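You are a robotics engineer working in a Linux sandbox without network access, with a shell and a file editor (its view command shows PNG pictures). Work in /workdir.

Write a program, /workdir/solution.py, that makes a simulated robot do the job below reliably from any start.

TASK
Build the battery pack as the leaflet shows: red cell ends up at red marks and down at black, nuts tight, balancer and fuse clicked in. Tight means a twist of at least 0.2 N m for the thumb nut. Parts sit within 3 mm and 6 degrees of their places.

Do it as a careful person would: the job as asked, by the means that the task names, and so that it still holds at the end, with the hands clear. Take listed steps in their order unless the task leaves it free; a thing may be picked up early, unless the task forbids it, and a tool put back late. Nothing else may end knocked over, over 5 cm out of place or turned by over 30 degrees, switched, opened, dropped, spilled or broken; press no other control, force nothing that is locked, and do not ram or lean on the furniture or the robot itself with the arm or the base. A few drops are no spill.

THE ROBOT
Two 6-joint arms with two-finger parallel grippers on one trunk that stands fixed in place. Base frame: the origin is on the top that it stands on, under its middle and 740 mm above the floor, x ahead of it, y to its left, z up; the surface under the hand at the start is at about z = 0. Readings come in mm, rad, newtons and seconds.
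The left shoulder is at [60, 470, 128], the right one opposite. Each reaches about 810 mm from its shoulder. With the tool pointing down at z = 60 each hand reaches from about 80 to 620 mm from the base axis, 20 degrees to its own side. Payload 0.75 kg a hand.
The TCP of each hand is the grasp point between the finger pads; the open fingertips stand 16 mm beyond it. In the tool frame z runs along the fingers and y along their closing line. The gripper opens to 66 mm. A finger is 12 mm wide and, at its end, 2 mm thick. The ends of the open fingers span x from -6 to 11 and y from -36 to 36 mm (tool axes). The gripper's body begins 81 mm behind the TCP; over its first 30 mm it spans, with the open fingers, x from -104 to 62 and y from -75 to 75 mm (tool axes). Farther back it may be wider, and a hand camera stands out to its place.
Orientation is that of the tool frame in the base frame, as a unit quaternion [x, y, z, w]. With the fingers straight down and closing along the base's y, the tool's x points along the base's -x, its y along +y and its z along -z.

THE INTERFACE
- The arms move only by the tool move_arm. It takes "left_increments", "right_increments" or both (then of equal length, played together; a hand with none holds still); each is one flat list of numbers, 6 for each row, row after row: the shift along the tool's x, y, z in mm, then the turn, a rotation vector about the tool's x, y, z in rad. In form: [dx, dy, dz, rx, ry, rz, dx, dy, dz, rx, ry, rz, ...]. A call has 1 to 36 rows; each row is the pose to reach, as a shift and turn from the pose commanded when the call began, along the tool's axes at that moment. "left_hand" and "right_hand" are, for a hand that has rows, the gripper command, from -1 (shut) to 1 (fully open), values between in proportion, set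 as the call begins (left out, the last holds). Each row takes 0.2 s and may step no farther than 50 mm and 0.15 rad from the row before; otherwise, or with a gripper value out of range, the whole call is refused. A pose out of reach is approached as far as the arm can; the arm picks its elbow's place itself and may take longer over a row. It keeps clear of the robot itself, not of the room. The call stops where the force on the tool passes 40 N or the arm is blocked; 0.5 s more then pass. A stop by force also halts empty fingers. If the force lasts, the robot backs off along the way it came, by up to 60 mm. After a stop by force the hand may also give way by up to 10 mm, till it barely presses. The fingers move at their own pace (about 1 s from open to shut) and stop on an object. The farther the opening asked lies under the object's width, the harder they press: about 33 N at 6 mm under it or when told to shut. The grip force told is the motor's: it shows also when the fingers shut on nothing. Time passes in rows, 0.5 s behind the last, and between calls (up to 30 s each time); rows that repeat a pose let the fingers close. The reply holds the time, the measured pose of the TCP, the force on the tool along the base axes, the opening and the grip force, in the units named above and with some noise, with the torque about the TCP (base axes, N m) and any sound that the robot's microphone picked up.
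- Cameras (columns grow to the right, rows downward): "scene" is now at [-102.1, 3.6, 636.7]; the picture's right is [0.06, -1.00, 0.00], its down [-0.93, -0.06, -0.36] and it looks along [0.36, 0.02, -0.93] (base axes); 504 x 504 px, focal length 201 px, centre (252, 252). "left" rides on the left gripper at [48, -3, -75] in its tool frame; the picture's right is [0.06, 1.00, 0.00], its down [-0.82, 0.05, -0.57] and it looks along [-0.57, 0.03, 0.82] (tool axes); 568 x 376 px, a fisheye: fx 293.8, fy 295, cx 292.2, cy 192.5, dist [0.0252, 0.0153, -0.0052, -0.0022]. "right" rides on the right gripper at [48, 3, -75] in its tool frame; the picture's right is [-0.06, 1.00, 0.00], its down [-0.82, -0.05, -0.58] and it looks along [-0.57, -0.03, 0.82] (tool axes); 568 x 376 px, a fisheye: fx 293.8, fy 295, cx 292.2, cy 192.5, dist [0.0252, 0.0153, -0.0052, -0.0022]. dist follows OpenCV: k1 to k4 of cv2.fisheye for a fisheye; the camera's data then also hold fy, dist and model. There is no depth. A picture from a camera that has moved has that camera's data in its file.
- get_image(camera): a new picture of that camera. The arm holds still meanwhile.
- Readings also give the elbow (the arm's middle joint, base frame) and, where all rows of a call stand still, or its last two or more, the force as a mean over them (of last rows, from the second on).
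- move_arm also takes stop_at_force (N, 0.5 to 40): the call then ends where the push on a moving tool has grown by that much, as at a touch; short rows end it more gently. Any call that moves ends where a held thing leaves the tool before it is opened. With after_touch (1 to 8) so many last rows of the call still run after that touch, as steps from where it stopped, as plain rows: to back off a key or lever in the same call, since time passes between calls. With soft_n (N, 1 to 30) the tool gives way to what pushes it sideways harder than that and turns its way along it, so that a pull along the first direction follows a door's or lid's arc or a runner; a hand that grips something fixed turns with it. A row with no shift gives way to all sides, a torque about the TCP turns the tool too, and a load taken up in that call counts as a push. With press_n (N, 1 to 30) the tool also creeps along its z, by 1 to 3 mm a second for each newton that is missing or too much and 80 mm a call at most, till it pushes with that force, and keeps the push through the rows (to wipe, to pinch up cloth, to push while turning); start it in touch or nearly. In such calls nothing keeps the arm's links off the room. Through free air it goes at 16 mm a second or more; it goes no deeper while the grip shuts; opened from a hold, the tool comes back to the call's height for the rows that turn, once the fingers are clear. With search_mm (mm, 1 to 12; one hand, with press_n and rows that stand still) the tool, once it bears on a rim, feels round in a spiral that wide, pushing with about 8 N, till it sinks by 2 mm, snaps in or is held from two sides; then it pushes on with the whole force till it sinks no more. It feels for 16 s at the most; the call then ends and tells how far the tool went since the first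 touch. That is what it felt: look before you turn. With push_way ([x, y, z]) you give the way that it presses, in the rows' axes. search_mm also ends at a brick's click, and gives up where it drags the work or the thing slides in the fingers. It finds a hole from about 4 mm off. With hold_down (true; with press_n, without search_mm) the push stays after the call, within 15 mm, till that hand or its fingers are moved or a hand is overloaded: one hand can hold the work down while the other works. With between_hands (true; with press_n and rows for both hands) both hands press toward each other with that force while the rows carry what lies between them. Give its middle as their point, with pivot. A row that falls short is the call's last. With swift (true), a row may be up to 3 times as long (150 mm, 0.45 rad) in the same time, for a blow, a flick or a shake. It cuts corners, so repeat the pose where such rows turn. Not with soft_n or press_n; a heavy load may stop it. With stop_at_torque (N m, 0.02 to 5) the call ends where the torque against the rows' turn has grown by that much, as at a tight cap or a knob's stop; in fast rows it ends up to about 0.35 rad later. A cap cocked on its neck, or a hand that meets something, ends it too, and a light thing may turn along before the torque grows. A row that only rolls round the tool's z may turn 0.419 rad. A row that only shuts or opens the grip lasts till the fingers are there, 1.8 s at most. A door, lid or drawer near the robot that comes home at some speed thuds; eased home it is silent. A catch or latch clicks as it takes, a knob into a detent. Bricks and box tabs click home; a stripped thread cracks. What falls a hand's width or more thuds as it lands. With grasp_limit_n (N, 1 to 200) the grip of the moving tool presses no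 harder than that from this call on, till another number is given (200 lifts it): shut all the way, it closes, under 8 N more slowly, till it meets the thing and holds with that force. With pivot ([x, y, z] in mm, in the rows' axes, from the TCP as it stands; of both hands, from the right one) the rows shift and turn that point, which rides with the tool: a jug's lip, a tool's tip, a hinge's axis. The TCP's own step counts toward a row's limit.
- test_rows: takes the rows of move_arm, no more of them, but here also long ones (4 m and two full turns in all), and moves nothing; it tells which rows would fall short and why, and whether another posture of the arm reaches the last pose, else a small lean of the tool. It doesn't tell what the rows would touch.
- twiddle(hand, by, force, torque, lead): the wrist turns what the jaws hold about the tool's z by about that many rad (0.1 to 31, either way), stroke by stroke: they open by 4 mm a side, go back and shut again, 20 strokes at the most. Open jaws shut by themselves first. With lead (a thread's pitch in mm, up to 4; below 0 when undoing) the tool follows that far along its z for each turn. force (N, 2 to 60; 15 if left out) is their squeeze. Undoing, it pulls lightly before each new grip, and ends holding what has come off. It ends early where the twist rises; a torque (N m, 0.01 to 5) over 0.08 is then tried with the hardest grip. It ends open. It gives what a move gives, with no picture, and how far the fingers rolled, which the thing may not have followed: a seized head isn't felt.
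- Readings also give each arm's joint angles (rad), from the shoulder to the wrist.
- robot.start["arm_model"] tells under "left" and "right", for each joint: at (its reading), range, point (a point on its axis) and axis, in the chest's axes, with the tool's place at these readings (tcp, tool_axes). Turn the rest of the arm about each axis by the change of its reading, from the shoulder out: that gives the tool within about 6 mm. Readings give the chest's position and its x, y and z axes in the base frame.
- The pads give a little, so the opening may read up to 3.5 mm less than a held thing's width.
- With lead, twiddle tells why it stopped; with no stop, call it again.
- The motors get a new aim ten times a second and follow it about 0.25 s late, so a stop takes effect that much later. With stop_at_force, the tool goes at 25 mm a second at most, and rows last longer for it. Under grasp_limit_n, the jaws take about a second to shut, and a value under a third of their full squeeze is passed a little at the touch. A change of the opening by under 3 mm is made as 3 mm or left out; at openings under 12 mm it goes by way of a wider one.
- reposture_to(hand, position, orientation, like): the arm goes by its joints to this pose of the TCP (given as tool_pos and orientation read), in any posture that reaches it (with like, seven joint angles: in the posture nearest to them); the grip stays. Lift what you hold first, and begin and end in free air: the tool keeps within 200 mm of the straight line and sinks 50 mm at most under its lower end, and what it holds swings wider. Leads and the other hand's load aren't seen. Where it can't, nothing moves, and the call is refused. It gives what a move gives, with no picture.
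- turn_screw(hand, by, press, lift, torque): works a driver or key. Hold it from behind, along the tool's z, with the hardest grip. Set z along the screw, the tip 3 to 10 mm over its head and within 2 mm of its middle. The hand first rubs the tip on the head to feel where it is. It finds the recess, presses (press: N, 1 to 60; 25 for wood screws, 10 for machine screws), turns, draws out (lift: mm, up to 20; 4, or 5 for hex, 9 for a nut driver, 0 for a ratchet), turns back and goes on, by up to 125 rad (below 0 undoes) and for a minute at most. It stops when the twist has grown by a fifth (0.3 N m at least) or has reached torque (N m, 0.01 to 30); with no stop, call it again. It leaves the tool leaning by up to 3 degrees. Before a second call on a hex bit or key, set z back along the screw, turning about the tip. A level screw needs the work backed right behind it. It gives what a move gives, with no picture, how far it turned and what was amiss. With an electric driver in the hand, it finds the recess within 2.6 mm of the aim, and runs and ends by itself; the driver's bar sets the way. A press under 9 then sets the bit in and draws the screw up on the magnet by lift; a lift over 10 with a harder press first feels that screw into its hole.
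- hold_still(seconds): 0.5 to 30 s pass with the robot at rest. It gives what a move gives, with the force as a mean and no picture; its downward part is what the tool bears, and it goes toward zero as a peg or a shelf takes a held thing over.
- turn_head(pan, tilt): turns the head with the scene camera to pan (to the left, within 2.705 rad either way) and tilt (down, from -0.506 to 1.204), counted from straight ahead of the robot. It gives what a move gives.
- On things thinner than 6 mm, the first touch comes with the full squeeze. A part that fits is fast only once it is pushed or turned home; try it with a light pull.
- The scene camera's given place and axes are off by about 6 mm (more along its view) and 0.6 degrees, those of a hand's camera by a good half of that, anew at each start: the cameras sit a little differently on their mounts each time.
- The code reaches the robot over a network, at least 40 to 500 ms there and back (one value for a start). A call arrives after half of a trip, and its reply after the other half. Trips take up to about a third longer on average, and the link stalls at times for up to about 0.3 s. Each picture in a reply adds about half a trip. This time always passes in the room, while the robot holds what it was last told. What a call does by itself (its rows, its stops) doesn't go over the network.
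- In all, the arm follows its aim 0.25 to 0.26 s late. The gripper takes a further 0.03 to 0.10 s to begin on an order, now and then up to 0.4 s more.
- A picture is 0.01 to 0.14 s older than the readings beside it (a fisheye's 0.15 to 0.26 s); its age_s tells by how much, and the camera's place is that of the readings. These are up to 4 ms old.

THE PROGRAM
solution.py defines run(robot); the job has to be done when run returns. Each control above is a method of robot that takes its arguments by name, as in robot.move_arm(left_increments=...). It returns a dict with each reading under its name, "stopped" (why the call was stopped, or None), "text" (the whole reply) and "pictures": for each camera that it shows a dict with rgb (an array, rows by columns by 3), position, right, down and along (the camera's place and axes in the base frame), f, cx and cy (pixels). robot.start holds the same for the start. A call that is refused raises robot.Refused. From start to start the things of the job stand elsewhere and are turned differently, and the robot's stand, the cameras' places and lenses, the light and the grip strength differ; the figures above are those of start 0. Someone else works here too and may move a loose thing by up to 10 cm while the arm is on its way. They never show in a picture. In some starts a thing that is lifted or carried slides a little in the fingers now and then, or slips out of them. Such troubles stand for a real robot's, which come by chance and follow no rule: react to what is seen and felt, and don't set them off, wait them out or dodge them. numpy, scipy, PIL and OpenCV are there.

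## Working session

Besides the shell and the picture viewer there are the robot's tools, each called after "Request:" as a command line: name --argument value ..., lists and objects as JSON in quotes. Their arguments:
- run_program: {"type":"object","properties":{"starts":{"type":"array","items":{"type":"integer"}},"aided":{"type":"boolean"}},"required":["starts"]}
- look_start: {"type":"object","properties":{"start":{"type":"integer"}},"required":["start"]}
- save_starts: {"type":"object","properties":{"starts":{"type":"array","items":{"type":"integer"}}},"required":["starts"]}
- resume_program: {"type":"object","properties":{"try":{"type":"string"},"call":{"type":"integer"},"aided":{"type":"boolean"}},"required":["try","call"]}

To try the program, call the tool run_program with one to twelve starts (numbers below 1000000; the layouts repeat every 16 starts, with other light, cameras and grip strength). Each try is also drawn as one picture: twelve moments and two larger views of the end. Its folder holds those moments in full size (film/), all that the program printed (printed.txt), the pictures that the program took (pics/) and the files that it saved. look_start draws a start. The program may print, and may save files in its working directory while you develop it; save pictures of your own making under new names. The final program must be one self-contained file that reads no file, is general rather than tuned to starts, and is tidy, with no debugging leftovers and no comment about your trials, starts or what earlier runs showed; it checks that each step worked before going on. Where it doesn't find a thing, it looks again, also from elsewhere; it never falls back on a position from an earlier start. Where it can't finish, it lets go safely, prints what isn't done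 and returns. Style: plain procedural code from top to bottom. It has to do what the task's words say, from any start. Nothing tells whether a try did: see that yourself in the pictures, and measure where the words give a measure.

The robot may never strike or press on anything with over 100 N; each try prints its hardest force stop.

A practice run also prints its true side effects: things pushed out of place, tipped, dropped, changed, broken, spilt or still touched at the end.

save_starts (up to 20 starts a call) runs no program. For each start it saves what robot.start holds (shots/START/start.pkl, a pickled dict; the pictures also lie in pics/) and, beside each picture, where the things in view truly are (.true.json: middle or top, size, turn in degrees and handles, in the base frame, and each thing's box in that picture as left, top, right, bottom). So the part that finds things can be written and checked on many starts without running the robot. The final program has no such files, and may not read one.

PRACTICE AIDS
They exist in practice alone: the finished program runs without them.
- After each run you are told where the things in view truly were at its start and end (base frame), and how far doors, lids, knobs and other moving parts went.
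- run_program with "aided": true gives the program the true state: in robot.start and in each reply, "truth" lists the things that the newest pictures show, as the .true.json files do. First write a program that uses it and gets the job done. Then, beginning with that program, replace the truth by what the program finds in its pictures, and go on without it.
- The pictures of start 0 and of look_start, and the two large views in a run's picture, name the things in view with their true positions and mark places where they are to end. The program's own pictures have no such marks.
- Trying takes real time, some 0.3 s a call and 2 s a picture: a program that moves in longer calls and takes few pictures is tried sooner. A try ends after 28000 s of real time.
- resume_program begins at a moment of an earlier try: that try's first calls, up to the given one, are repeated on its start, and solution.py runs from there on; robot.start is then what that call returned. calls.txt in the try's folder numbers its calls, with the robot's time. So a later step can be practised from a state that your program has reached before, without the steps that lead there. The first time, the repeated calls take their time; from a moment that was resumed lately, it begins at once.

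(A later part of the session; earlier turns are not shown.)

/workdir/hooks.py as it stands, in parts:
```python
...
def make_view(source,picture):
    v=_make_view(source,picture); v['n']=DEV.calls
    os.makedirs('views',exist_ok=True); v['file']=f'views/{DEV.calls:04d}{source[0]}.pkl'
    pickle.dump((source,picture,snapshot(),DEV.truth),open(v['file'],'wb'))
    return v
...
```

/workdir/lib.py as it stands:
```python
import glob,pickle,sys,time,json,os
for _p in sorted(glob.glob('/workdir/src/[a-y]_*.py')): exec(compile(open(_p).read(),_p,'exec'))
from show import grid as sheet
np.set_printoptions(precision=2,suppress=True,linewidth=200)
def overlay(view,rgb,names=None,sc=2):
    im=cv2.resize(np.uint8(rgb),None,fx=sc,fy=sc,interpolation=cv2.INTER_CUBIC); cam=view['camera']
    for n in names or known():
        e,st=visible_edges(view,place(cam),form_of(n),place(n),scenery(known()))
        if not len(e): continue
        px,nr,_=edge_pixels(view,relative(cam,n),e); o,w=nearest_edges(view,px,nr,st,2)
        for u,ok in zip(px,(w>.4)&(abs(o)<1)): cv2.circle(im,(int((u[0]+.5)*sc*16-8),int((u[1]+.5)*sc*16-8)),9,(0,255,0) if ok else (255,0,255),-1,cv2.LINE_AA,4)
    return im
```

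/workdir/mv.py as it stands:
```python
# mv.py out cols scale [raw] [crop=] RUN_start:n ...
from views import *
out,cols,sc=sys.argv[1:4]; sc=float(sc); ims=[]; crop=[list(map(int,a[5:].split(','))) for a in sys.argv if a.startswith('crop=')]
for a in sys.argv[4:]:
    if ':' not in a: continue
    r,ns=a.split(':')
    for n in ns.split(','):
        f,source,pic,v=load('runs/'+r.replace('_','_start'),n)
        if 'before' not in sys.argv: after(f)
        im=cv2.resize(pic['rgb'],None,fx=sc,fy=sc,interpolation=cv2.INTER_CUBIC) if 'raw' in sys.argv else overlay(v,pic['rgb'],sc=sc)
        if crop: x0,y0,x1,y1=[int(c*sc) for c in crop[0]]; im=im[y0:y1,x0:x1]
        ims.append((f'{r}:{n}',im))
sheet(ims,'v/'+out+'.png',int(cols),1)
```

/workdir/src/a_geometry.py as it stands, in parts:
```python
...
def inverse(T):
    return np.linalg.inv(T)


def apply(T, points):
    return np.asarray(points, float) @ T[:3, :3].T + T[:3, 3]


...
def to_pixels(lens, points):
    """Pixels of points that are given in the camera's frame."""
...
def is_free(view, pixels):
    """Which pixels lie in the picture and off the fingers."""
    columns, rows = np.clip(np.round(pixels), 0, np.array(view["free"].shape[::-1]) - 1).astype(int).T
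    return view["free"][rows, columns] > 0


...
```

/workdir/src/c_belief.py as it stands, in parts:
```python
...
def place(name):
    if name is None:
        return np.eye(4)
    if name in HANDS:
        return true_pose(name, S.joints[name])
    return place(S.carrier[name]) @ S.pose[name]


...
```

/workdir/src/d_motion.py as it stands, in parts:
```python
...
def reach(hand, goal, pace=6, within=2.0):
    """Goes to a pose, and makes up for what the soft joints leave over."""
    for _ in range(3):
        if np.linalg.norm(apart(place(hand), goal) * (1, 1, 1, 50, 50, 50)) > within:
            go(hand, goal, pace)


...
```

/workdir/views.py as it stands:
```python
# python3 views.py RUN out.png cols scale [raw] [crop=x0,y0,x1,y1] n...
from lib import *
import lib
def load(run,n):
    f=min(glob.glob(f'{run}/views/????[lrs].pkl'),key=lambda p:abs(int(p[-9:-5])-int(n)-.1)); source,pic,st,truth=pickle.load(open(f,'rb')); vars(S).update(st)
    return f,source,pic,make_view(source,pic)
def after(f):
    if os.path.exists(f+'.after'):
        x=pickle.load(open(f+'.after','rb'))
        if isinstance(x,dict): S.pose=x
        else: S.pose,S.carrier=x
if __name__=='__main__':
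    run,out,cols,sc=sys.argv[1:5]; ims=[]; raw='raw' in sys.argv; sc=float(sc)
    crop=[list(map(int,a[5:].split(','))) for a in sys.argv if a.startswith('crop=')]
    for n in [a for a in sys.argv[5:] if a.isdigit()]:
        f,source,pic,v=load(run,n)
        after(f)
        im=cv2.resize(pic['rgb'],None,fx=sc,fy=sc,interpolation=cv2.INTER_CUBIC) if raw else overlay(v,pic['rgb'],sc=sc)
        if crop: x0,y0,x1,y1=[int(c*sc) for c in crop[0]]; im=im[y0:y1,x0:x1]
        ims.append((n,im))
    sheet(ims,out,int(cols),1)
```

```bash
cd /workdir; for d in runs/028_start*; do echo -n "${d: -2}: "; grep -aE '^(---|Setback|Stopped|Traceback)' $d/printed.txt | awk '/^---/{s=$2" "$3;next}{printf "[%s] %s; ",s,substr($0,10,60)}' | cut -c1-700; echo; done; ls runs/028_start29 | head -30
```

```text
28: [2 cell] the cell 2 slipped out; [9 link] the fingers missed the link 3; [9 link] the fingers missed the link 3; [9 link] the fingers missed the link 3; [9 link] the fingers missed the link 3; [9 link] the link 3 isn't where it was; [9 link] the link 3 isn't where it was; [9 link] the link 3 isn't where it was; [9 link] the link 3 isn't where it was; [9 link] the link 3 isn't where it was. Not done: link, bar, nut, nut; 

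29: 
30: [7 link] the link 2 isn't where it was; [9 link] the fingers missed the link 1; [9 link] the fingers missed the link 1; [9 link] the link 1 isn't where it was; [9 link] the fingers missed the link 1; [9 link] the link 1 isn't where it was; [9 link] the link 1 isn't where it was; [9 link] the fingers missed the link 1; [9 link] the fingers missed the link 1; [9 link] the fingers missed the link 1. Not done: link, bar, nut, nut; 

31: [9 link] the link 1 isn't where it was; [13 tight] the fingers are off the nut 2; [15 fuse] the fuse doesn't go in; 

32: [5 cell] the pack isn't where it was; 

33: [14 balancer] the balancer isn't where it was; 

34: [5 cell] the cell 6 slipped out; 

35: 
36: [12 nut] the fingers are off the nut 1; 

37: [13 tight] the fingers are off the nut 2; [14 balancer] the balancer isn't where it was; [15 fuse] the fuse isn't where it was; 

38: 
39: [12 nut] the nut 2 isn't where it was; [12 nut] the nut 2 isn't found; [12 nut] no grip gets the nut 2 to its place; [12 nut] the nut 2 isn't found; [12 nut] no grip gets the nut 2 to its place; [12 nut] the nut 2 isn't found; [12 nut] no grip gets the nut 2 to its place; [12 nut] the nut 2 isn't found; [12 nut] the nut 2 isn't found. Not done: nut, tight nuts, balancer, ; 

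calls.pkl
calls.txt
film
film.png
mark_0.pkl
mark_1.pkl
mark_10.pkl
mark_11.pkl
mark_12.pkl
mark_13.pkl
mark_14.pkl
mark_15.pkl
mark_2.pkl
mark_3.pkl
mark_4.pkl
mark_5.pkl
mark_6.pkl
mark_7.pkl
mark_8.pkl
mark_9.pkl
pics
printed.txt
solution.py
views
```

```bash
cd /workdir; cat sh.sh; grep -an "^--- 9" runs/028_start28/printed.txt; awk '/^--- 9/{f=1} f' runs/028_start28/printed.txt | grep -av "FIND.* 0 \[" | cut -c1-150 | head -60
```

```text
#!/bin/bash
# sh.sh RUN_startN from to
awk -v a=$2 -v b=${3:-99999} 'match($0,/^ +[[<]([0-9]+)/,m){n=m[1]+0} n>=a&&n<=b' runs/$1/printed.txt | grep -vE 'offsets|out of sight|^ *$' | sed -E "s/TRUE pack base \[([^]]*)\] \[[^]]*\]/B \1/; s/TRUE clamp bar/bar/; s/TRUE thumb nut/nut/g; s/move //; s/\.0([], ;])/\1/g; s/'(left|right)_hand'/h/; s/(\.[0-9]{3})[0-9]+/\1/g; s/ +/ /g; s/\([0-9.]+s\)//; s/'stop_at_torque'/tq/" | cut -c1-${W:-200}
460:--- 9 link
--- 9 link
   [261] move r r22 {'right_hand': -0.030303030303030276} t=587.9 p=[199.0, -411.5, 80.4] F=[1.6, -2.6, 4.2] gap=32.0  
   <262> right offsets [-0.5  0.1  0.  -0.2  0.9 -0.6]
   <262> parts tray: 1.00  step [-2.5  2.7 -0.2  0.7  0.6  0.1] (0.4s)
   <262> link 3: 0.91  step [-0.2  0.6  1.1 -0.  -0.2  0.7] (0.1s)
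   [263] move r r4  t=590.3 p=[199.8, -411.1, 60.5] F=[1.6, -2.4, 3.5] gap=32.0  
   <264> right offsets [-0.3 -0.1 -0.  -1.1  0.7  0.1]
   <264> parts tray: 1.00  step [-0.4  0.2  0.1  0.1 -0.  -0. ] (0.2s)
   <264> link 3: 0.94  step [-0.1 -0.   0.3 -0.  -0.1  0.2] (0.1s)
   [265] move r r3  t=592.2 p=[200.0, -411.4, 59.8] F=[0.6, 0.6, 2.7] gap=32.0  
   [266] move r r7  t=593.8 p=[199.8, -411.0, 59.1] F=[1.3, -1.3, 3.0] gap=32.0  
   [267] move r r7  t=595.0 p=[199.7, -411.0, 59.0] F=[0.5, -1.7, 3.6] gap=32.0  
   [268] move r r7  t=596.1 p=[199.6, -411.1, 58.8] F=[0.8, -1.3, 3.5] gap=32.0  
   [269] move r r2 {'right_hand': -1.0} t=597.8 p=[199.0, -411.1, 57.8] F=[-0.9, -0.8, 1.0] gap=0.0  
   [270] move r r2 {'right_hand': -0.030303030303030276} t=599.5 p=[199.4, -411.3, 57.7] F=[0.8, -1.8, 2.7] gap=32.0  
Setback: the fingers missed the link 3
   [271] move r r26 {'right_hand': 1.0} t=605.8 p=[225.7, -415.2, 204.2] F=[-4.4, -0.7, -4.8] gap=66.0  
   <272> right offsets [-0.3  0.1 -0.1 -1.1  0.7  0.1]
   <272> parts tray: 0.97  step [ 1.2 -3.6 -1.6 -0.4  0.  -0.2] (0.7s)
   <272> link 3: 0.85  step [ 0.2 -0.9  0.5  0.1 -0.1  3.8] (0.3s)
   <272> FIND link 3 60.35275590551181 [ 200.  -419.5    7.4] (4.7s)
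   <272> link 3: 1.00  step [-0.3 -1.1  0.   0.  -0.  -0.5] (0.1s)
   <272> FIND link 3 84.6 [ 200.1 -419.7   21.5] (5.5s)
   [273] move r r8 {'right_hand': 1.0} t=621.7 p=[227.8, -420.1, 147.3] F=[0.4, 1.2, 3.3] gap=66.0  
   <274> right offsets [-0.1 -0.2 -0.1 -0.7  0.9  0. ]
   <274> parts tray: 0.97  step [ 0.1  0.4  0.   0.1 -0.1  0.1] (0.2s)
   <274> link 3: 0.76  step [ -1.1  -0.3   0.6   0.1   0.1 -10.5] (0.3s)
   <274> FIND link 3 59.46474820143885 [ 199.7 -419.4    7.6] (5.1s)
   <274> link 3: 1.00  step [-0.9 -0.4  0.1  0.   0.1 11.3] (0.1s)
   <274> FIND link 3 84.6 [ 200.  -419.5   21.4] (2.6s)
   [275] move r r10 {'right_hand': 0.803030303030303} t=633.8 p=[203.5, -416.9, 84.2] F=[0.3, -0.7, 4.2] gap=60.1  
   <276> right offsets [-0.1 -0.3 -0.  -0.7  0.9  0.2]
   <276> parts tray: 0.98  step [ 0.4  0.6  0.7  0.1 -0.2  0. ] (1.4s)
   <276> link 3: 0.91  step [ 0.1  0.  -0.7 -0.   0.1  0. ] (0.1s)
   [277] move r r4  t=636.8 p=[203.8, -413.7, 42.7] F=[-0.2, 2.3, 3.7] gap=60.1  
   <278> right offsets [-0.2 -0.2  0.  -0.8  0.9  0.2]
   <278> parts tray: 0.66  step [-0.5  0.5  0.2  0.1 -0.1  0.1] (1.1s)
   <278> link 3: 0.50  step [-0.  -0.1 -0.1 -0.   0.1 -0. ] (0.2s)
   [279] move r r2  t=639.3 p=[205.0, -416.8, 45.6] F=[6.2, 0.6, -1.8] gap=60.1  
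   [280] move r r4  t=641.1 p=[202.9, -415.0, 31.2] F=[0.6, -0.6, 3.9] gap=60.1  
   [281] move r r2 {'right_hand': -1.0} t=643.0 p=[201.6, -414.6, 30.1] F=[-1.0, 0.0, 2.9] gap=23.0  
   [282] move r r2 {'right_hand': 0.8212121212121213} t=644.7 p=[201.9, -414.7, 30.1] F=[1.1, -2.4, 2.4] gap=60.1  
Setback: the fingers missed the link 3
   [283] move r r14 {'right_hand': 1.0} t=648.5 p=[224.2, -423.7, 203.5] F=[-4.6, -0.2, -4.5] gap=66.0  
   <284> right offsets [0. 0. 0. 0. 0. 0.]
   <284> parts tray: 0.99  step [ 5.7  5.6 -0.5  0.9 -0.7  0.1] (0.4s)
   <284> link 3: 0.81  step [ 0.4 -0.   0.4  0.1 -0.1 13.8] (0.3s)
   <284> FIND link 3 54.87096774193547 [ 199.  -418.3    7.4] (6.9s)
   <284> link 3: 1.00  step [-0.6 -1.4  0.2  0.   0.   0.2] (0.1s)
   <284> FIND link 3 94.2 [ 199.2 -418.9   21.5] (3.2s)
   [285] move r r8 {'right_hand': 1.0} t=667.2 p=[226.3, -419.9, 147.9] F=[0.5, -0.8, 3.0] gap=66.0  
   <286> right offsets [ 0.  -0.2 -0.  -0.7  1.   0.3]
   <286> parts tray: 0.98  step [ 0.1  0.6  0.1  0.1 -0.   0. ] (0.2s)
   <286> link 3: 0.78  step [ 0.5  0.1  0.6  0.1 -0.2 12.7] (0.1s)
   <286> FIND link 3 63.10354609929078 [ 199.  -418.4    7.5] (2.1s)
   <286> link 3: 1.00  step [-0.3 -2.   0.1  0.   0.   0.8] (0.1s)
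   <286> FIND link 3 84.0 [ 199.1 -418.2   21.5] (2.1s)
   [287] move r r10 {'right_hand': 0.803030303030303} t=680.0 p=[203.9, -414.6, 82.0] F=[1.4, -0.5, 3.0] gap=60.1  
   <288> right offsets [-0.1 -0.3  0.  -0.7  1.   0.2]
   <288> parts tray: 0.98  step [-0.1  0.5  0.4  0.1 -0.1  0.1] (0.6s)
```

```bash
cd /workdir; python3 - <<'E'
import pickle,numpy as np
np.set_printoptions(precision=2,suppress=True,linewidth=200)
L={c[0]:c for c in pickle.load(open('runs/028_start28/calls.pkl','rb'))}
for n in (261,263,265,266,268,277,280):
    _,f,k,o=L[n]; print(n,np.array(k['right_increments'][-6:]),o['right_tool_pos'],o['right_orientation'],o['right_joint angles'],o['right_elbow'])
print(L[266][3]['text'])
s=pickle.load(open('shots/12/start.pkl','rb')); print(s['arm_model']['right']['range'],s['arm_model']['right']['point'])
E
sed -n 264,268p runs/028_start28/calls.txt | cut -c1-300; ls runs/028_start28/film; python3 mv.py a 3 1 028_28:264,272,274
```

```text
261 [389.42  38.01  63.23  -0.01   0.03  -0.11] [199.0, -411.5, 80.4] [0.767, -0.641, -0.009, -0.019] [0.353, -0.62, 0.0, 2.627, 0.037, 1.112, -1.414] [-58.1, -513.2, 407.0]
263 [ 3.08 -0.45 35.56 -0.    0.03 -0.02] [199.8, -411.1, 60.5] [0.772, -0.635, -0.005, -0.014] [0.368, -0.565, 0.0, 2.672, 0.026, 1.014, -1.412] [-43.0, -510.0, 412.9]
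265 [ 3.89  0.11 15.34  0.    0.01 -0.  ] [200.0, -411.4, 59.8] [0.772, -0.635, -0.005, -0.014] [0.368, -0.564, 0.0, 2.674, 0.026, 1.011, -1.412] [-42.1, -508.9, 413.0]
266 [ 1.13  0.74 22.57  0.    0.   -0.  ] [199.8, -411.0, 59.1] [0.772, -0.635, -0.005, -0.014] [0.372, -0.559, 0.0, 2.674, 0.026, 1.007, -1.408] [-40.8, -509.1, 413.9]
268 [ 3.1   0.62 30.62  0.    0.01 -0.  ] [199.6, -411.1, 58.8] [0.772, -0.635, -0.005, -0.014] [0.372, -0.559, 0.0, 2.676, 0.026, 1.005, -1.408] [-40.8, -509.1, 413.9]
277 [-0.38  0.62 40.15 -0.01 -0.    0.01] [203.8, -413.7, 42.7] [-0.105, 0.994, 0.01, 0.007] [0.354, -0.496, 0.0, 2.702, 0.019, 0.92, 0.131] [-25.0, -501.0, 419.9]
280 [ 2.39  2.74 16.09 -0.    0.02  0.01] [202.9, -415.0, 31.2] [-0.104, 0.995, 0.009, 0.009] [0.349, -0.466, 0.0, 2.731, 0.017, 0.857, 0.127] [-16.9, -497.9, 423.1]
time_s: 593.8
left_tool_pos: [222.8, 388.5, 194.5]
left_orientation: [0.031, 0.999, 0.009, 0.004]
left_contact_force: [-0.5, -0.2, -0.2]
left_wrist_torque: [-0.03, 0.01, 0.03]
left_finger_gap: 41.5
left_grasp_force: 0.0
left_joint angles: [0.485, -0.59, 0.0, 2.215, -0.019, 1.518, 0.422]
left_elbow: [-44.1, 525.1, 409.9]
right_tool_pos: [199.8, -411.0, 59.1]
right_orientation: [0.772, -0.635, -0.005, -0.014]
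right_contact_force: [1.3, -1.3, 3.0]
right_wrist_torque: [0.02, 0.1, 0.06]
right_finger_gap: 32.0
right_grasp_force: 0.1
right_joint angles: [0.372, -0.559, 0.0, 2.674, 0.026, 1.007, -1.408]
right_elbow: [-40.8, -509.1, 413.9]
right hand out of reach, approached as far as the arm can: row 3 (row 3: the arm would meet the robot's body; short by 7.0 mm and 0.0 rad)
right joints allow a turn about the tool's z of: [0.0, -0.175]
chest position: [-0.1, 0.1, 127.9]
chest axes: [[1.0, 0.0, 0.0], [0.0, 1.0, 0.0], [0.0, 0.0, 1.0]]
head pan, tilt: [-0.031, 1.201]
[[-3.05433, 3.05433], [-1.81514, 1.22173], [0.0, 0.0], [0.03491, 3.10669], [-3.05433, 3.05433], [-1.8326, 2.19911], [-3.05433, 3.05433]] [[60.0, -470.0, -48.0], [60.0, -470.0, 0.0], [60.0, -470.0, 0.0], [103.0, -420.1, 298.7], [230.8, -271.6, 339.0], [294.7, -197.4, 359.2], [293.3, -198.7, 254.4]]
264 590.7 s get_image
265 592.2 s move_arm
266 593.8 s move_arm
267 595.0 s move_arm
268 596.1 s move_arm
00_0s.png
01_59s.png
02_87s.png
03_111s.png
04_144s.png
05_189s.png
06_250s.png
07_320s.png
08_403s.png
09_500s.png
10_667s.png
11_801s.png
```

View /workdir/v/a.png

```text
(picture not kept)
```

```bash
cd /workdir; python3 - <<'E'
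import pickle,glob,re,numpy as np
for d in sorted(glob.glob('runs/028_start*')):
    out=[]
    for n,f,k,o in pickle.load(open(d+'/calls.pkl','rb')):
        m=re.search(r'(left|right) hand out of reach.*',o['text'])
        if m:
            why=re.findall(r'row \d+: ([^;]*); short by ([\d.]+) mm and ([\d.]+)',m[0])
            out.append(f"{n}{m[1][0]} {[round(x) for x in o[m[1]+'_tool_pos']]} "+(f"{why[-1][0][-22:]} {why[-1][1]}" if why else m[0][50:120]))
    print(d[-2:],len(out),'; '.join(out[:6]))
E
python3 -c "
import pickle
o=pickle.load(open('/workdir/runs/028_start28/calls.pkl','rb'))[150][3]; print(list(o))"
```

```text
28 5 263r [200, -411, 60]  meet the robot's body 5.0; 265r [200, -411, 60]  meet the robot's body 7.0; 266r [200, -411, 59]  meet the robot's body 7.0; 267r [200, -411, 59]  meet the robot's body 5.0; 268r [200, -411, 59]  meet the robot's body 5.0
29 0 
30 11 261r [198, -400, 56]  meet the robot's body 10.0; 263r [198, -400, 56]  meet the robot's body 9.0; 264r [198, -400, 54]  meet the robot's body 3.0; 265r [198, -400, 54]  meet the robot's body 5.0; 266r [198, -400, 54]  meet the robot's body 5.0; 273r [198, -404, 96]  meet the robot's body 10.0
31 0 
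32 0 
33 0 
34 0 
35 0 
36 0 
37 0 
38 0 
39 0 
['stopped', 'text', 'time_s', 'left_tool_pos', 'left_orientation', 'left_contact_force', 'left_mean force', 'left_wrist_torque', 'left_finger_gap', 'left_grasp_force', 'left_joint angles', 'left_elbow', 'right_tool_pos', 'right_orientation', 'right_contact_force', 'right_mean force', 'right_wrist_torque', 'right_finger_gap', 'right_grasp_force', 'right_joint angles', 'right_elbow', "right joints allow a turn about the tool's z of", 'chest position', 'chest axes', 'head pan, tilt', 'truth']
```

```bash
cd /workdir; awk '/^--- 12/{f=1} f' runs/028_start39/printed.txt | grep -av "FIND.* 0 \[\|offsets\|out of sight" | cut -c1-130 | head -50
```

```text
--- 12 nut
   [378] move l r36  t=714.7 p=[226.9, 375.1, 200.3] F=[3.7, -3.6, 2.2] gap=41.9  
   [379] move l r2  t=715.8 p=[225.3, 376.3, 199.2] F=[5.9, -0.5, 2.4] gap=41.9  
   [380] move r r14 {'right_hand': 0.2666666666666666} t=719.3 p=[198.7, -340.4, 87.9] F=[0.8, -0.8, 3.3] gap=42.2  
   <381> parts tray: 0.80  step [ 0.1  1.  -0.9  0.3 -0.2  0. ] (0.8s)
   <381> nut 2: 0.78  step [ 0.1  0.1  0.7 -0.  -0.  -1.6] (0.3s)
   [382] move r r4  t=721.8 p=[198.2, -339.9, 45.0] F=[2.1, -0.6, 3.5] gap=42.2  
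   <383> parts tray: 0.73  step [ 0.3  0.9  0.1  0.1  0.  -0.1] (0.8s)
   <383> nut 2: 0.00 NOT SEEN step [ 0.  0. -0. -0.  0.  0.] (0.3s)
Setback: the nut 2 isn't where it was
   [384] move r r16 {'right_hand': 1.0} t=726.6 p=[219.9, -340.1, 145.2] F=[-4.1, -1.6, -1.5] gap=65.9  
   <385> parts tray: 0.95  step [-0.9 -1.7  0.5 -0.   0.4 -0.1] (1.0s)
   <385> nut 2: 0.00 NOT SEEN step [ 0.  0.  0.  0. -0. -0.] (0.8s)
   [386] move r r7 {'right_hand': 1.0} t=729.7 p=[222.3, -341.6, 204.1] F=[-0.2, 0.5, -5.9] gap=65.9  
   <387> parts tray: 1.00  step [-0.3 -0.7  0.1  0.   0.   0.1] (0.1s)
   [388] move r r8 {'right_hand': 1.0} t=733.8 p=[264.1, -271.1, 202.2] F=[-6.2, -5.7, -4.4] gap=65.9  
   <389> parts tray: 0.99  step [-0.2  0.6 -0.1  0.1  0.2 -0.1] (0.4s)
   [390] move r r17 {'right_hand': 1.0} t=739.5 p=[258.7, -453.8, 205.3] F=[7.0, 1.2, 2.0] gap=65.9  
   <391> parts tray: 0.77  step [ 1.6 -0.8 -0.9 -0.2 -0.1 -0.1] (0.8s)
   [392] move r r28 {'right_hand': 1.0} t=747.1 p=[84.5, -272.2, 200.0] F=[-1.3, -6.2, -3.0] gap=65.9  
   <393> parts tray: 0.73  step [-1.5 -1.8  0.5 -0.2  0.1  0.2] (0.4s)
   [394] move r r27 {'right_hand': 1.0} t=754.1 p=[79.8, -449.6, 203.6] F=[2.4, 4.1, 3.4] gap=65.9  
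   [396] move r r20 {'right_hand': 1.0} t=759.4 p=[444.8, -273.6, 196.5] F=[-13.6, -5.4, -4.8] gap=65.9  
   [398] move r r14 {'right_hand': 1.0} t=763.9 p=[439.7, -453.7, 204.6] F=[13.7, 0.8, 3.3] gap=65.9  
   [400] move r r24 {'right_hand': 1.0} t=769.7 p=[262.9, -93.8, 199.7] F=[-6.4, -10.3, -4.1] gap=65.9  
   <401> base: 0.92  step [-0.4 -0.   2.3 -0.2 -0.4 -0.1] (0.7s)
   <401> parts tray: 0.88  step [-0.3  0.6 -3.7  0.4  0.3  0. ] (0.1s)
   [402] move r r12 {'right_hand': 1.0} t=775.8 p=[394.9, -170.8, 206.0] F=[-3.0, -1.0, 0.4] gap=65.9  
   [404] move r r18  t=780.5 p=[222.5, -380.3, 202.1] F=[4.2, 3.9, 3.6] gap=65.9  
   [405] move l r17 {'left_hand': 1.0} t=784.5 p=[264.8, 93.1, 198.2] F=[-7.4, 8.9, -4.6] gap=65.9  
   <406> base: 0.97  step [0.1 1.4 0.1 0.1 0.6 0. ] (0.8s)
   [407] move l r12 {'left_hand': 1.0} t=791.8 p=[399.7, 176.3, 204.2] F=[-11.5, 6.9, -5.1] gap=65.9  
   <408> base: 0.52  step [ 3.7 -0.3 -2.3 -0.  -0.5  0.1] (0.5s)
   [409] move l r14 {'left_hand': 1.0} t=796.1 p=[266.3, 274.5, 201.7] F=[5.5, -3.9, 1.3] gap=65.9  
   <410> cell tray: 0.99  step [-0.3 -0.   1.6  0.2  0.1  0.2] (0.5s)
   [411] move l r15 {'left_hand': 1.0} t=803.1 p=[84.5, 273.1, 200.6] F=[4.2, -4.3, 2.9] gap=65.9  
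   <412> cell tray: 0.87  step [-0.7  0.7 -0.8  0.1 -0.2  0.1] (0.4s)
   [413] move l r21 {'left_hand': 1.0} t=809.3 p=[452.3, 279.5, 197.0] F=[-12.6, 4.6, -4.1] gap=65.9  
   [415] move l r15 {'left_hand': 1.0} t=813.4 p=[265.8, 445.8, 201.8] F=[6.8, -1.3, 1.9] gap=65.9  
   <416> cell tray: 0.99  step [ 0.5  2.2  1.4  0.2  0.2 -0.1] (0.4s)
   [417] move l r12 {'left_hand': 1.0} t=819.0 p=[88.3, 448.8, 196.4] F=[3.3, 1.6, 2.5] gap=65.9  
   <418> cell tray: 0.90  step [-0.5 -0.3 -0.5 -0.2 -0.   0. ] (0.3s)
   [419] move l r18 {'left_hand': 1.0} t=824.4 p=[449.6, 458.3, 198.1] F=[-11.0, 0.0, -3.8] gap=65.9  
Setback: the nut 2 isn't found
Setback: no grip gets the nut 2 to its place
   [421] move r r8 {'right_hand': 1.0} t=828.6 p=[220.6, -343.8, 144.2] F=[-4.9, -3.8, -3.0] gap=65.9  
   <422> parts tray: 0.90  step [-5.9  1.6  4.   1.1  0.8  1.7] (0.5s)
   <422> nut 2: 0.00 NOT SEEN step [ 0. -0.  0.  0. -0. -0.] (0.4s)
   [423] move r r11 {'right_hand': 1.0} t=832.6 p=[219.4, -250.5, 201.3] F=[-4.7, -6.6, -3.1] gap=65.9  
   <424> parts tray: 0.92  step [-0.3 -0.2 -0.1 -0.   0.1  0.1] (0.6s)
```

```bash
cd /workdir; python3 mv.py a 3 1 028_39:383,385,387,389; grep -a "Setback\|STEP" runs/028_start39/printed.txt | head -2; python3 - <<'E'
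import pickle
L=pickle.load(open('/workdir/runs/028_start39/calls.pkl','rb'))
for n,f,k,o in L:
    if n in (380,382,384,386,388): print(n,[(t['name'],t['centre']) for t in o['truth'] if 'nut' in t['name'] or 'fuse' in t['name']])
E
```

```text
Setback: the nut 2 isn't where it was
Setback: the nut 2 isn't found
380 [('thumb nut', [204.0, 157.0, 116.0]), ('thumb nut', [198.0, -339.0, 15.0]), ('fuse', [236.0, -241.0, 26.0])]
382 [('thumb nut', [204.0, 157.0, 116.0]), ('thumb nut', [213.0, -283.0, 15.0]), ('fuse', [236.0, -241.0, 26.0])]
384 [('thumb nut', [204.0, 157.0, 116.0]), ('thumb nut', [213.0, -283.0, 15.0]), ('fuse', [236.0, -241.0, 26.0])]
386 [('thumb nut', [204.0, 157.0, 116.0]), ('thumb nut', [213.0, -283.0, 15.0]), ('fuse', [236.0, -241.0, 26.0])]
388 [('thumb nut', [204.0, 157.0, 116.0]), ('thumb nut', [213.0, -283.0, 15.0]), ('fuse', [236.0, -241.0, 26.0])]
```

View /workdir/v/a.png

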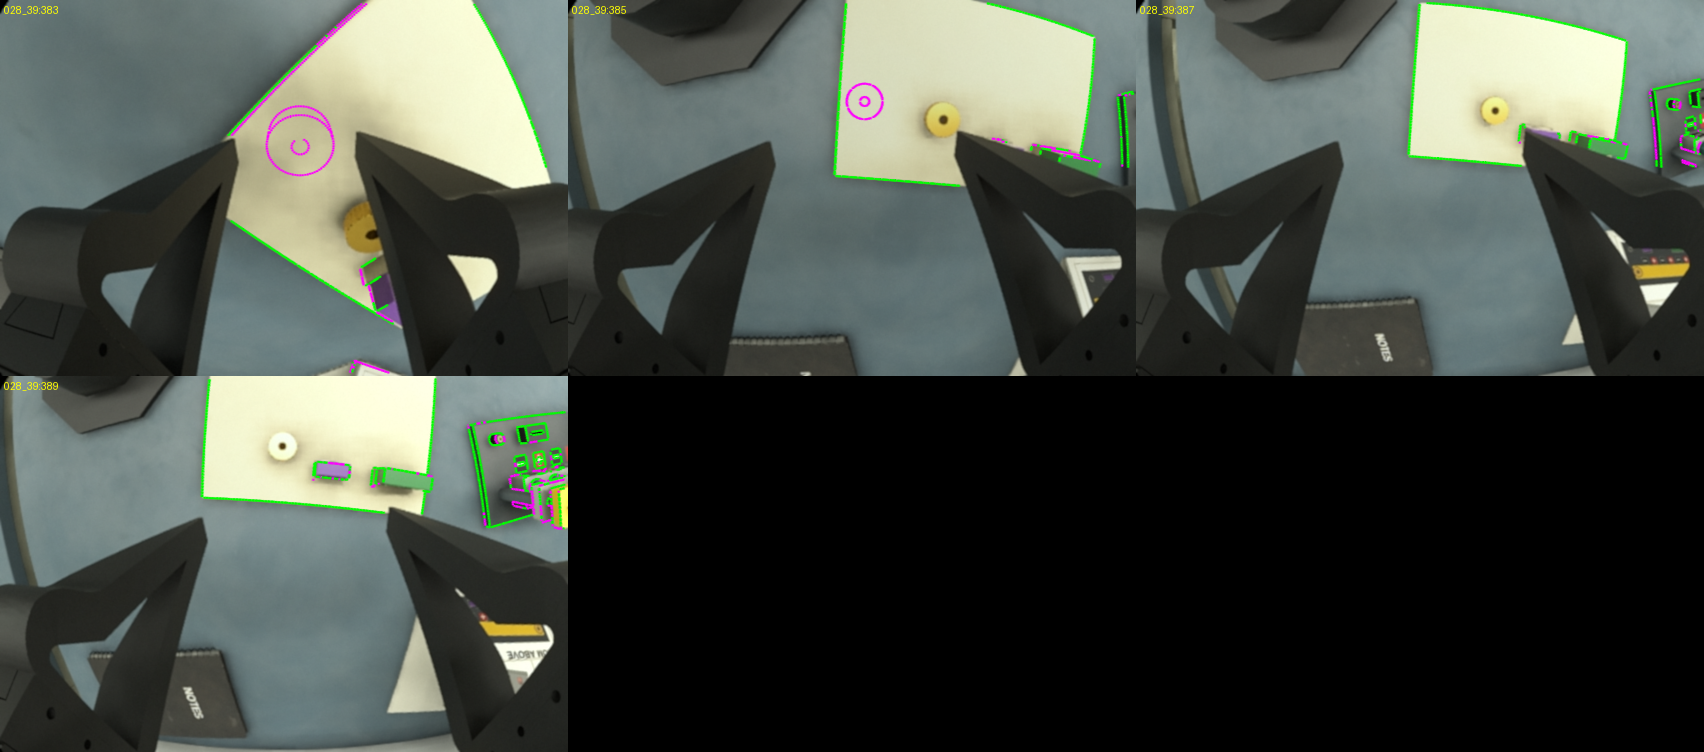

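```bash
cd /workdir; cat > t24.py <<'E'
from views import *
ims=[]; P=np.array([213,-283,22.])
for f in sorted(glob.glob('runs/028_start39/views/0[345]???.pkl')):
    n=int(f[-9:-5])
    if n<383 or n>470: continue
    source,pic,st,tr=pickle.load(open(f,'rb')); vars(S).update(st); after(f); v=make_view(source,pic)
    T=place(source+' camera'); px=to_pixels(v,apply(inverse(T),P[None]))
    if is_free(v,px)[0]:
        x,y=px[0].astype(int); im=cv2.copyMakeBorder(pic['rgb'],40,40,40,40,0)[y:y+80,x:x+80]
        ims.append((f"{n} {(T[:3,3]-P).round().astype(int).tolist()}",cv2.resize(im,None,fx=3,fy=3,interpolation=cv2.INTER_CUBIC)))
sheet(ims,'v/a.png',6,1)
E
python3 t24.py
```

```text
(no output)
```

View /workdir/v/a.png

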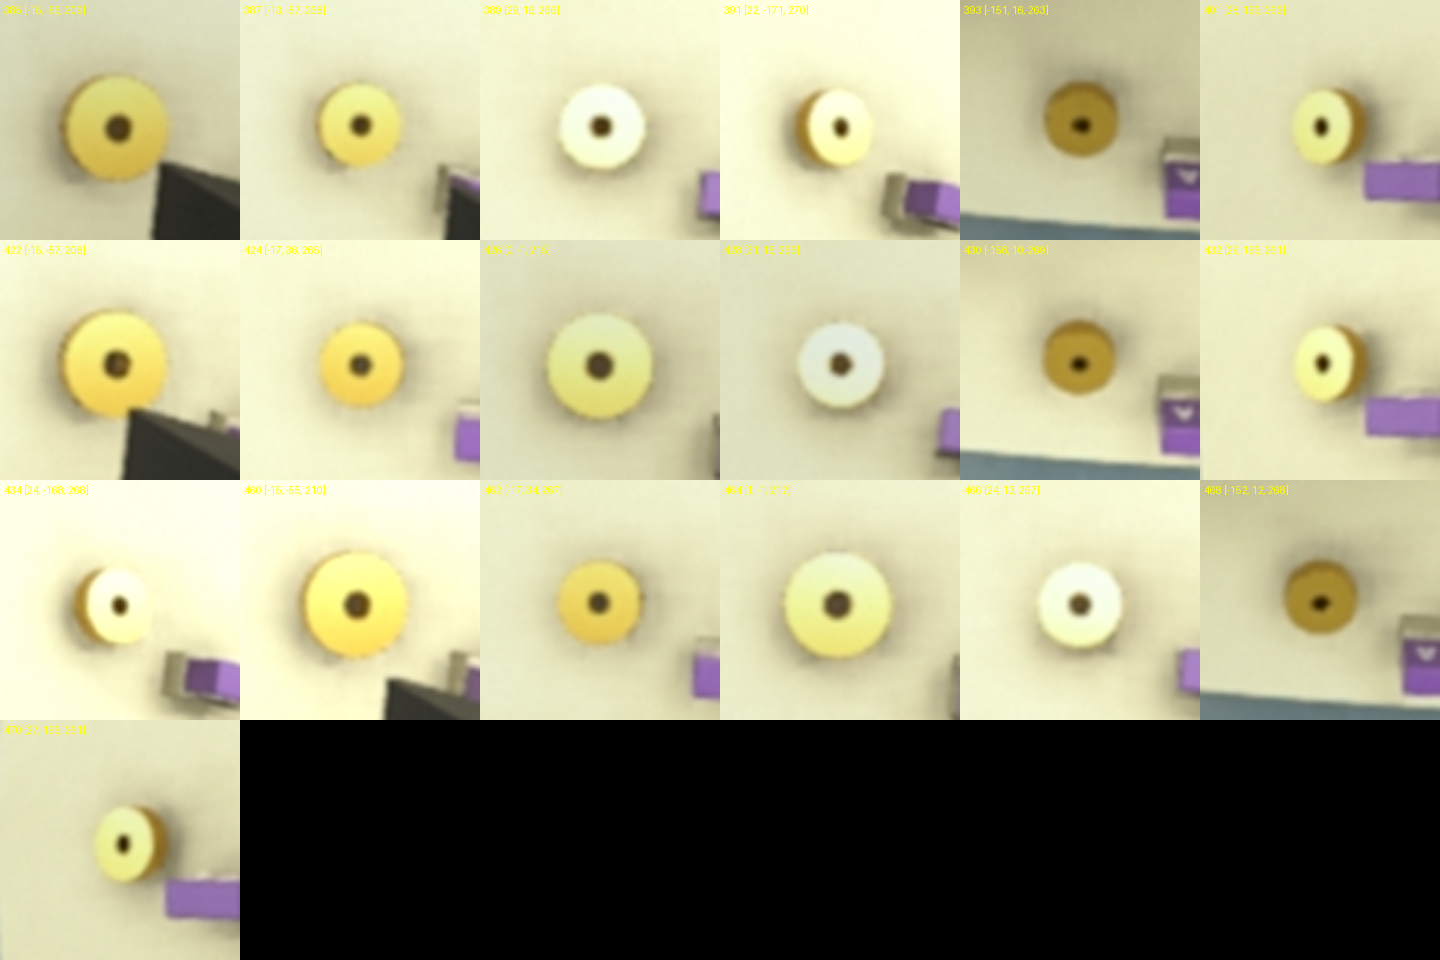

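```bash
cd /workdir; for s in 29 31 32 33 34 35 36 37 38; do echo "== $s"; awk '/^--- 13/{f=1} /^--- 14/{f=0} f' runs/028_start$s/printed.txt | grep -aE "^TURN|Setback|HEIGHT" | awk '/TURN/{printf "%s%s%s ", ($5=="0.34"?"m":""), $9, ($7=="True"?"!":""); next} {printf "\n  %s: ", substr($0,1,40)}' | sed 's/0\././g'; echo; done
```

```text
== 29

  HEIGHT 108.25 109.4: .02 .04 .02 .08 -.03 .09 .16 .28 .14 .11 -.23! .17 -.21! m.18 m.34 m.36 m.09 
  HEIGHT 107.25 109.4: .21 .17 .07 .17 .26 .20 .29 .22 .30 .09 -.33! .31 .28 m.17 m.34 m.06 m.31 
== 31

  HEIGHT 107.25 109.4: .10 .09 .05 .09 .06 .13 .08 .30 .24 .30 .19 .12 -.33! .34 -.31! m.20 m.36 m.29 m.17 
  HEIGHT 108.25 109.4: -.10 -.27! .12 .31 .39 .08 .11 
  Setback: the fingers are off the nut 2: 
  HEIGHT 108.5 109.4: -.27! .25 -.28! m.16 m.22 m.12 m.32 
== 32

  HEIGHT 11.25 109.4: .04 .03 .02 -.01 .01 -.01 .09 .10 .15 .24 .28 .40 .08 .14 .34 .20 .18 -.17 .25 -.29! .26 -.28! m.01 m.14 m.42 m.28 
  HEIGHT 108.25 109.4: .12 .20 .16 .19 .29 .29 -.29! .32 .24 -.35! m.34 m.12 m.35 m.09 
== 33

  HEIGHT 107.5 109.4: .08 .11 .14 .11 .31 .24 .40 .08 .34 -.37! .12 -.30! m.35 m.22 m.44 m.21 
  HEIGHT 108.5 109.5: -.30! .13 .36 .34 -.34! m.23 m.10 m.33 m.11 
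== 34

  HEIGHT 109.0 109.4: .05 -.02 .05 .04 .06 .06 .09 .05 .16 .30 -.40! -.43! m.24 m.38 m.41 m.22 
  HEIGHT 109.25 109.4: .18 .20 .14 .19 .25 .25 .10 .33 .35 .30 .33 .38 m.12 m.43 m.11 m.31 
== 35

  HEIGHT 107.75 109.4: .08 .08 .11 .16 .19 .28 -.28! -.41! m.17 m.37 m.35 m.21 
  HEIGHT 109.75 109.4: -.41! .35 -.45! m.14 m.34 m.37 m.11 
== 36

  HEIGHT 107.0 109.9: .08 .35 -.29! -.33! m.05 m.05 m.32 m.22 
  HEIGHT 109.0 109.4: -.30! .15 .32 .17 -.28! m.20 m.11 m.41 m.08 
== 37

  HEIGHT 11.0 109.4: .06 .03 -.01 .08 .05 .08 .22 .17 .34 .23 -.40! .17 -.38! m.23 m.08 m.42 m.18 
  HEIGHT 107.75 109.4: .23 .17 .20 .28 .29 .16 
  Setback: the fingers are off the nut 2: 
  HEIGHT 108.0 109.4: .34 .41 .12 .39 -.25! -.24! m.26 m.11 m.33 m.28 
== 38

  HEIGHT 11.0 109.4: .07 .04 -.03 .02 .11 .10 .26 .30 -.31! -.31! m.36 m.15 m.43 m.22 
  HEIGHT 106.75 109.4: .13 .19 .16 .26 .26 .29 .32 .05 .32 .40 .18 .41 .33 m.26 m.27 m.14 m.32 
```

```bash
cd /workdir; cat > t25.py <<'E'
import pickle,sys,re,numpy as np
d=f'runs/{sys.argv[1]}'; a,b=int(sys.argv[2]),int(sys.argv[3])
for n,f,k,o in pickle.load(open(d+'/calls.pkl','rb')):
    if a<=n<=b:
        h='left' if 'left_increments' in k else 'right'; p=np.array(o[h+'_tool_pos']); tr=o.get('truth') or []
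        nuts=sorted([t for t in tr if t['name']=='thumb nut'],key=lambda t:np.linalg.norm(np.array(t['centre'])[:2]-p[:2]))
        base=[t for t in tr if t['name']=='pack base']
        what='shut' if k.get(h+'_hand')==-1 else 'open' if h+'_hand' in k else f"T{k['stop_at_torque']:.2f}" if 'stop_at_torque' in k else 'go'
        print(n,what,p,'j6',o[h+'_joint angles'][6],'F',o[h+'_contact_force'],'tq',o[h+'_wrist_torque'][2],'gap',o[h+'_finger_gap'],'nut',nuts and (nuts[0]['centre'],nuts[0]['yaw']),'B',base and (base[0]['centre'][:2],base[0]['yaw']),'STOP' if o['stopped'] else '')
E
grep -an -B1 "fingers are off" runs/028_start3[167]/printed.txt | grep -ao "start3.\|\[[0-9]*\] move" | tr '\n' ' '; n=$(grep -a -B1 "fingers are off" runs/028_start31/printed.txt | grep -ao "^ *\[[0-9]*" | tr -d ' ['); python3 t25.py 028_start31 $((n-28)) $n | sed 's/\.0\([],)]\)/\1/g'
```

```text
start31 [551] move start31 start36 [394] move start36 start37 [509] move start37 523 go [192.4 124.5 143.8] j6 -0.045 F [1.3, -0.3, 4.4] tq -0.12 gap 41.5 nut ([191, 126, 116], 40) B ([186, 15], -81) 
525 go [192.6 125.4 129.1] j6 -0.044 F [0.2, -0.9, 3.6] tq -0.06 gap 41.5 nut ([191, 126, 116], 40) B ([186, 15], -81) 
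526 open [192.5 125.5 128.9] j6 -0.044 F [0.5, 0.6, 4.1] tq -0.06 gap 41.5 nut ([191, 126, 116], 40) B ([186, 15], -81) 
527 go [192.7 126.6 125.9] j6 -0.073 F [0.1, -0.2, 1.7] tq 0.15 gap 41.5 nut ([191, 126, 116], 40) B ([186, 15], -81) 
528 shut [191.9 125.7 126. ] j6 -0.079 F [-1.5, 1.9, 1.2] tq 0.18 gap 24.5 nut ([191, 126, 116], 39) B ([186, 15], -81) 
529 T0.20 [192.  126.2 125.9] j6 -0.426 F [-0.1, -0.2, 0.8] tq 0.0 gap 24.5 nut ([191, 126, 116], 37) B ([186, 15], -81) 
530 T0.20 [192.  126.2 125.8] j6 -0.602 F [0.5, 2.5, -1.1] tq -0.17 gap 24.1 nut ([191, 126, 116], 37) B ([186, 15], -81) STOP
531 open [191.8 126.4 125.7] j6 -0.593 F [-0.3, 2.2, -0.8] tq -0.07 gap 42.2 nut ([191, 126, 116], 37) B ([186, 15], -81) 
532 go [191.7 122.7 134.3] j6 -0.593 F [0, -2.3, -5.1] tq -0.06 gap 42.2 nut ([191, 126, 116], 37) B ([186, 15], -81) 
533 go [195.1 125.1 131.3] j6 -0.595 F [-0.5, -0.6, 2.8] tq 0.07 gap 42.2 nut ([191, 126, 116], 37) B ([186, 15], -81) 
534 go [194.2 125.3 129. ] j6 -0.595 F [0.5, 1.5, 2.4] tq 0.07 gap 42.2 nut ([191, 126, 116], 37) B ([186, 15], -81) 
535 go [193.4 124.9 128.9] j6 -0.63 F [0.4, -0.5, 2.7] tq 0.14 gap 42.2 nut ([191, 126, 116], 37) B ([186, 15], -81) 
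536 shut [191.5 124.7 128.3] j6 -0.632 F [-2.4, 1.4, 3.4] tq 0.14 gap 24.5 nut ([191, 126, 116], 37) B ([186, 15], -81) 
537 T0.20 [190.9 124.3 128.1] j6 -0.97 F [0.6, -3.1, 5.8] tq 0.22 gap 24.8 nut ([191, 126, 116], 34) B ([186, 15], -81) 
538 T0.20 [190.4 124.6 127.8] j6 -1.319 F [-1.5, 0.5, 3.7] tq 0.41 gap 24.8 nut ([191, 126, 116], 33) B ([186, 15], -81) 
539 open [191.  125.  127.4] j6 -1.333 F [-1.7, 0.9, 1] tq 0.14 gap 41.8 nut ([191, 126, 116], 32) B ([186, 15], -81) 
540 go [190.6 125.6 126.9] j6 2.798 F [0.5, 1.7, 1.2] tq -0.06 gap 41.8 nut ([191, 126, 116], 32) B ([186, 15], -81) 
541 go [191.1 124.8 126.9] j6 2.772 F [0.2, -1.4, 2.7] tq 0.12 gap 41.8 nut ([191, 126, 116], 32) B ([186, 15], -81) 
542 shut [191.8 125.  126.9] j6 2.766 F [-1.4, 2.2, 0.1] tq 0.13 gap 24.8 nut ([191, 126, 116], 32) B ([186, 15], -81) 
543 T0.20 [191.8 125.3 126.9] j6 2.433 F [-1.4, 1.1, 2.9] tq 0.49 gap 24.1 nut ([191, 126, 116], 32) B ([186, 15], -81) 
544 open [192.1 125.9 126.9] j6 2.421 F [-1.5, 3.8, -0.6] tq 0.12 gap 42.2 nut ([191, 126, 116], 32) B ([186, 15], -81) 
545 go [191.8 124.9 126.6] j6 2.375 F [1.3, -0.8, 2.1] tq 0.02 gap 42.2 nut ([191, 126, 116], 32) B ([186, 15], -81) 
546 shut [191.8 125.4 126.5] j6 2.374 F [-0.8, 2, 1.3] tq 0.11 gap 24.5 nut ([191, 126, 116], 32) B ([186, 15], -81) 
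547 T0.20 [191.7 125.8 126.4] j6 2.035 F [-0.4, 2, 1.2] tq 0.17 gap 24.1 nut ([191, 126, 116], 31) B ([186, 15], -81) 
548 T0.20 [189.5 124.4 126.2] j6 1.693 F [-2.6, -0.2, 1.7] tq 0.21 gap 24.5 nut ([191, 126, 116], 30) B ([186, 15], -81) 
549 T0.20 [184.3 124.6 126.5] j6 1.33 F [-3.9, 1.5, 3.4] tq 0.05 gap 22.4 nut ([191, 126, 116], 29) B ([186, 15], -81) 
550 open [190.3 126.2 126.6] j6 1.321 F [-2.6, 2.4, 0] tq 0.14 gap 42.2 nut ([191, 126, 116], 29) B ([186, 15], -81) 
551 go [190.  125.9 172.9] j6 1.323 F [0.5, 0.1, -3.8] tq -0.03 gap 42.2 nut ([191, 126, 116], 29) B ([186, 15], -81) 
```

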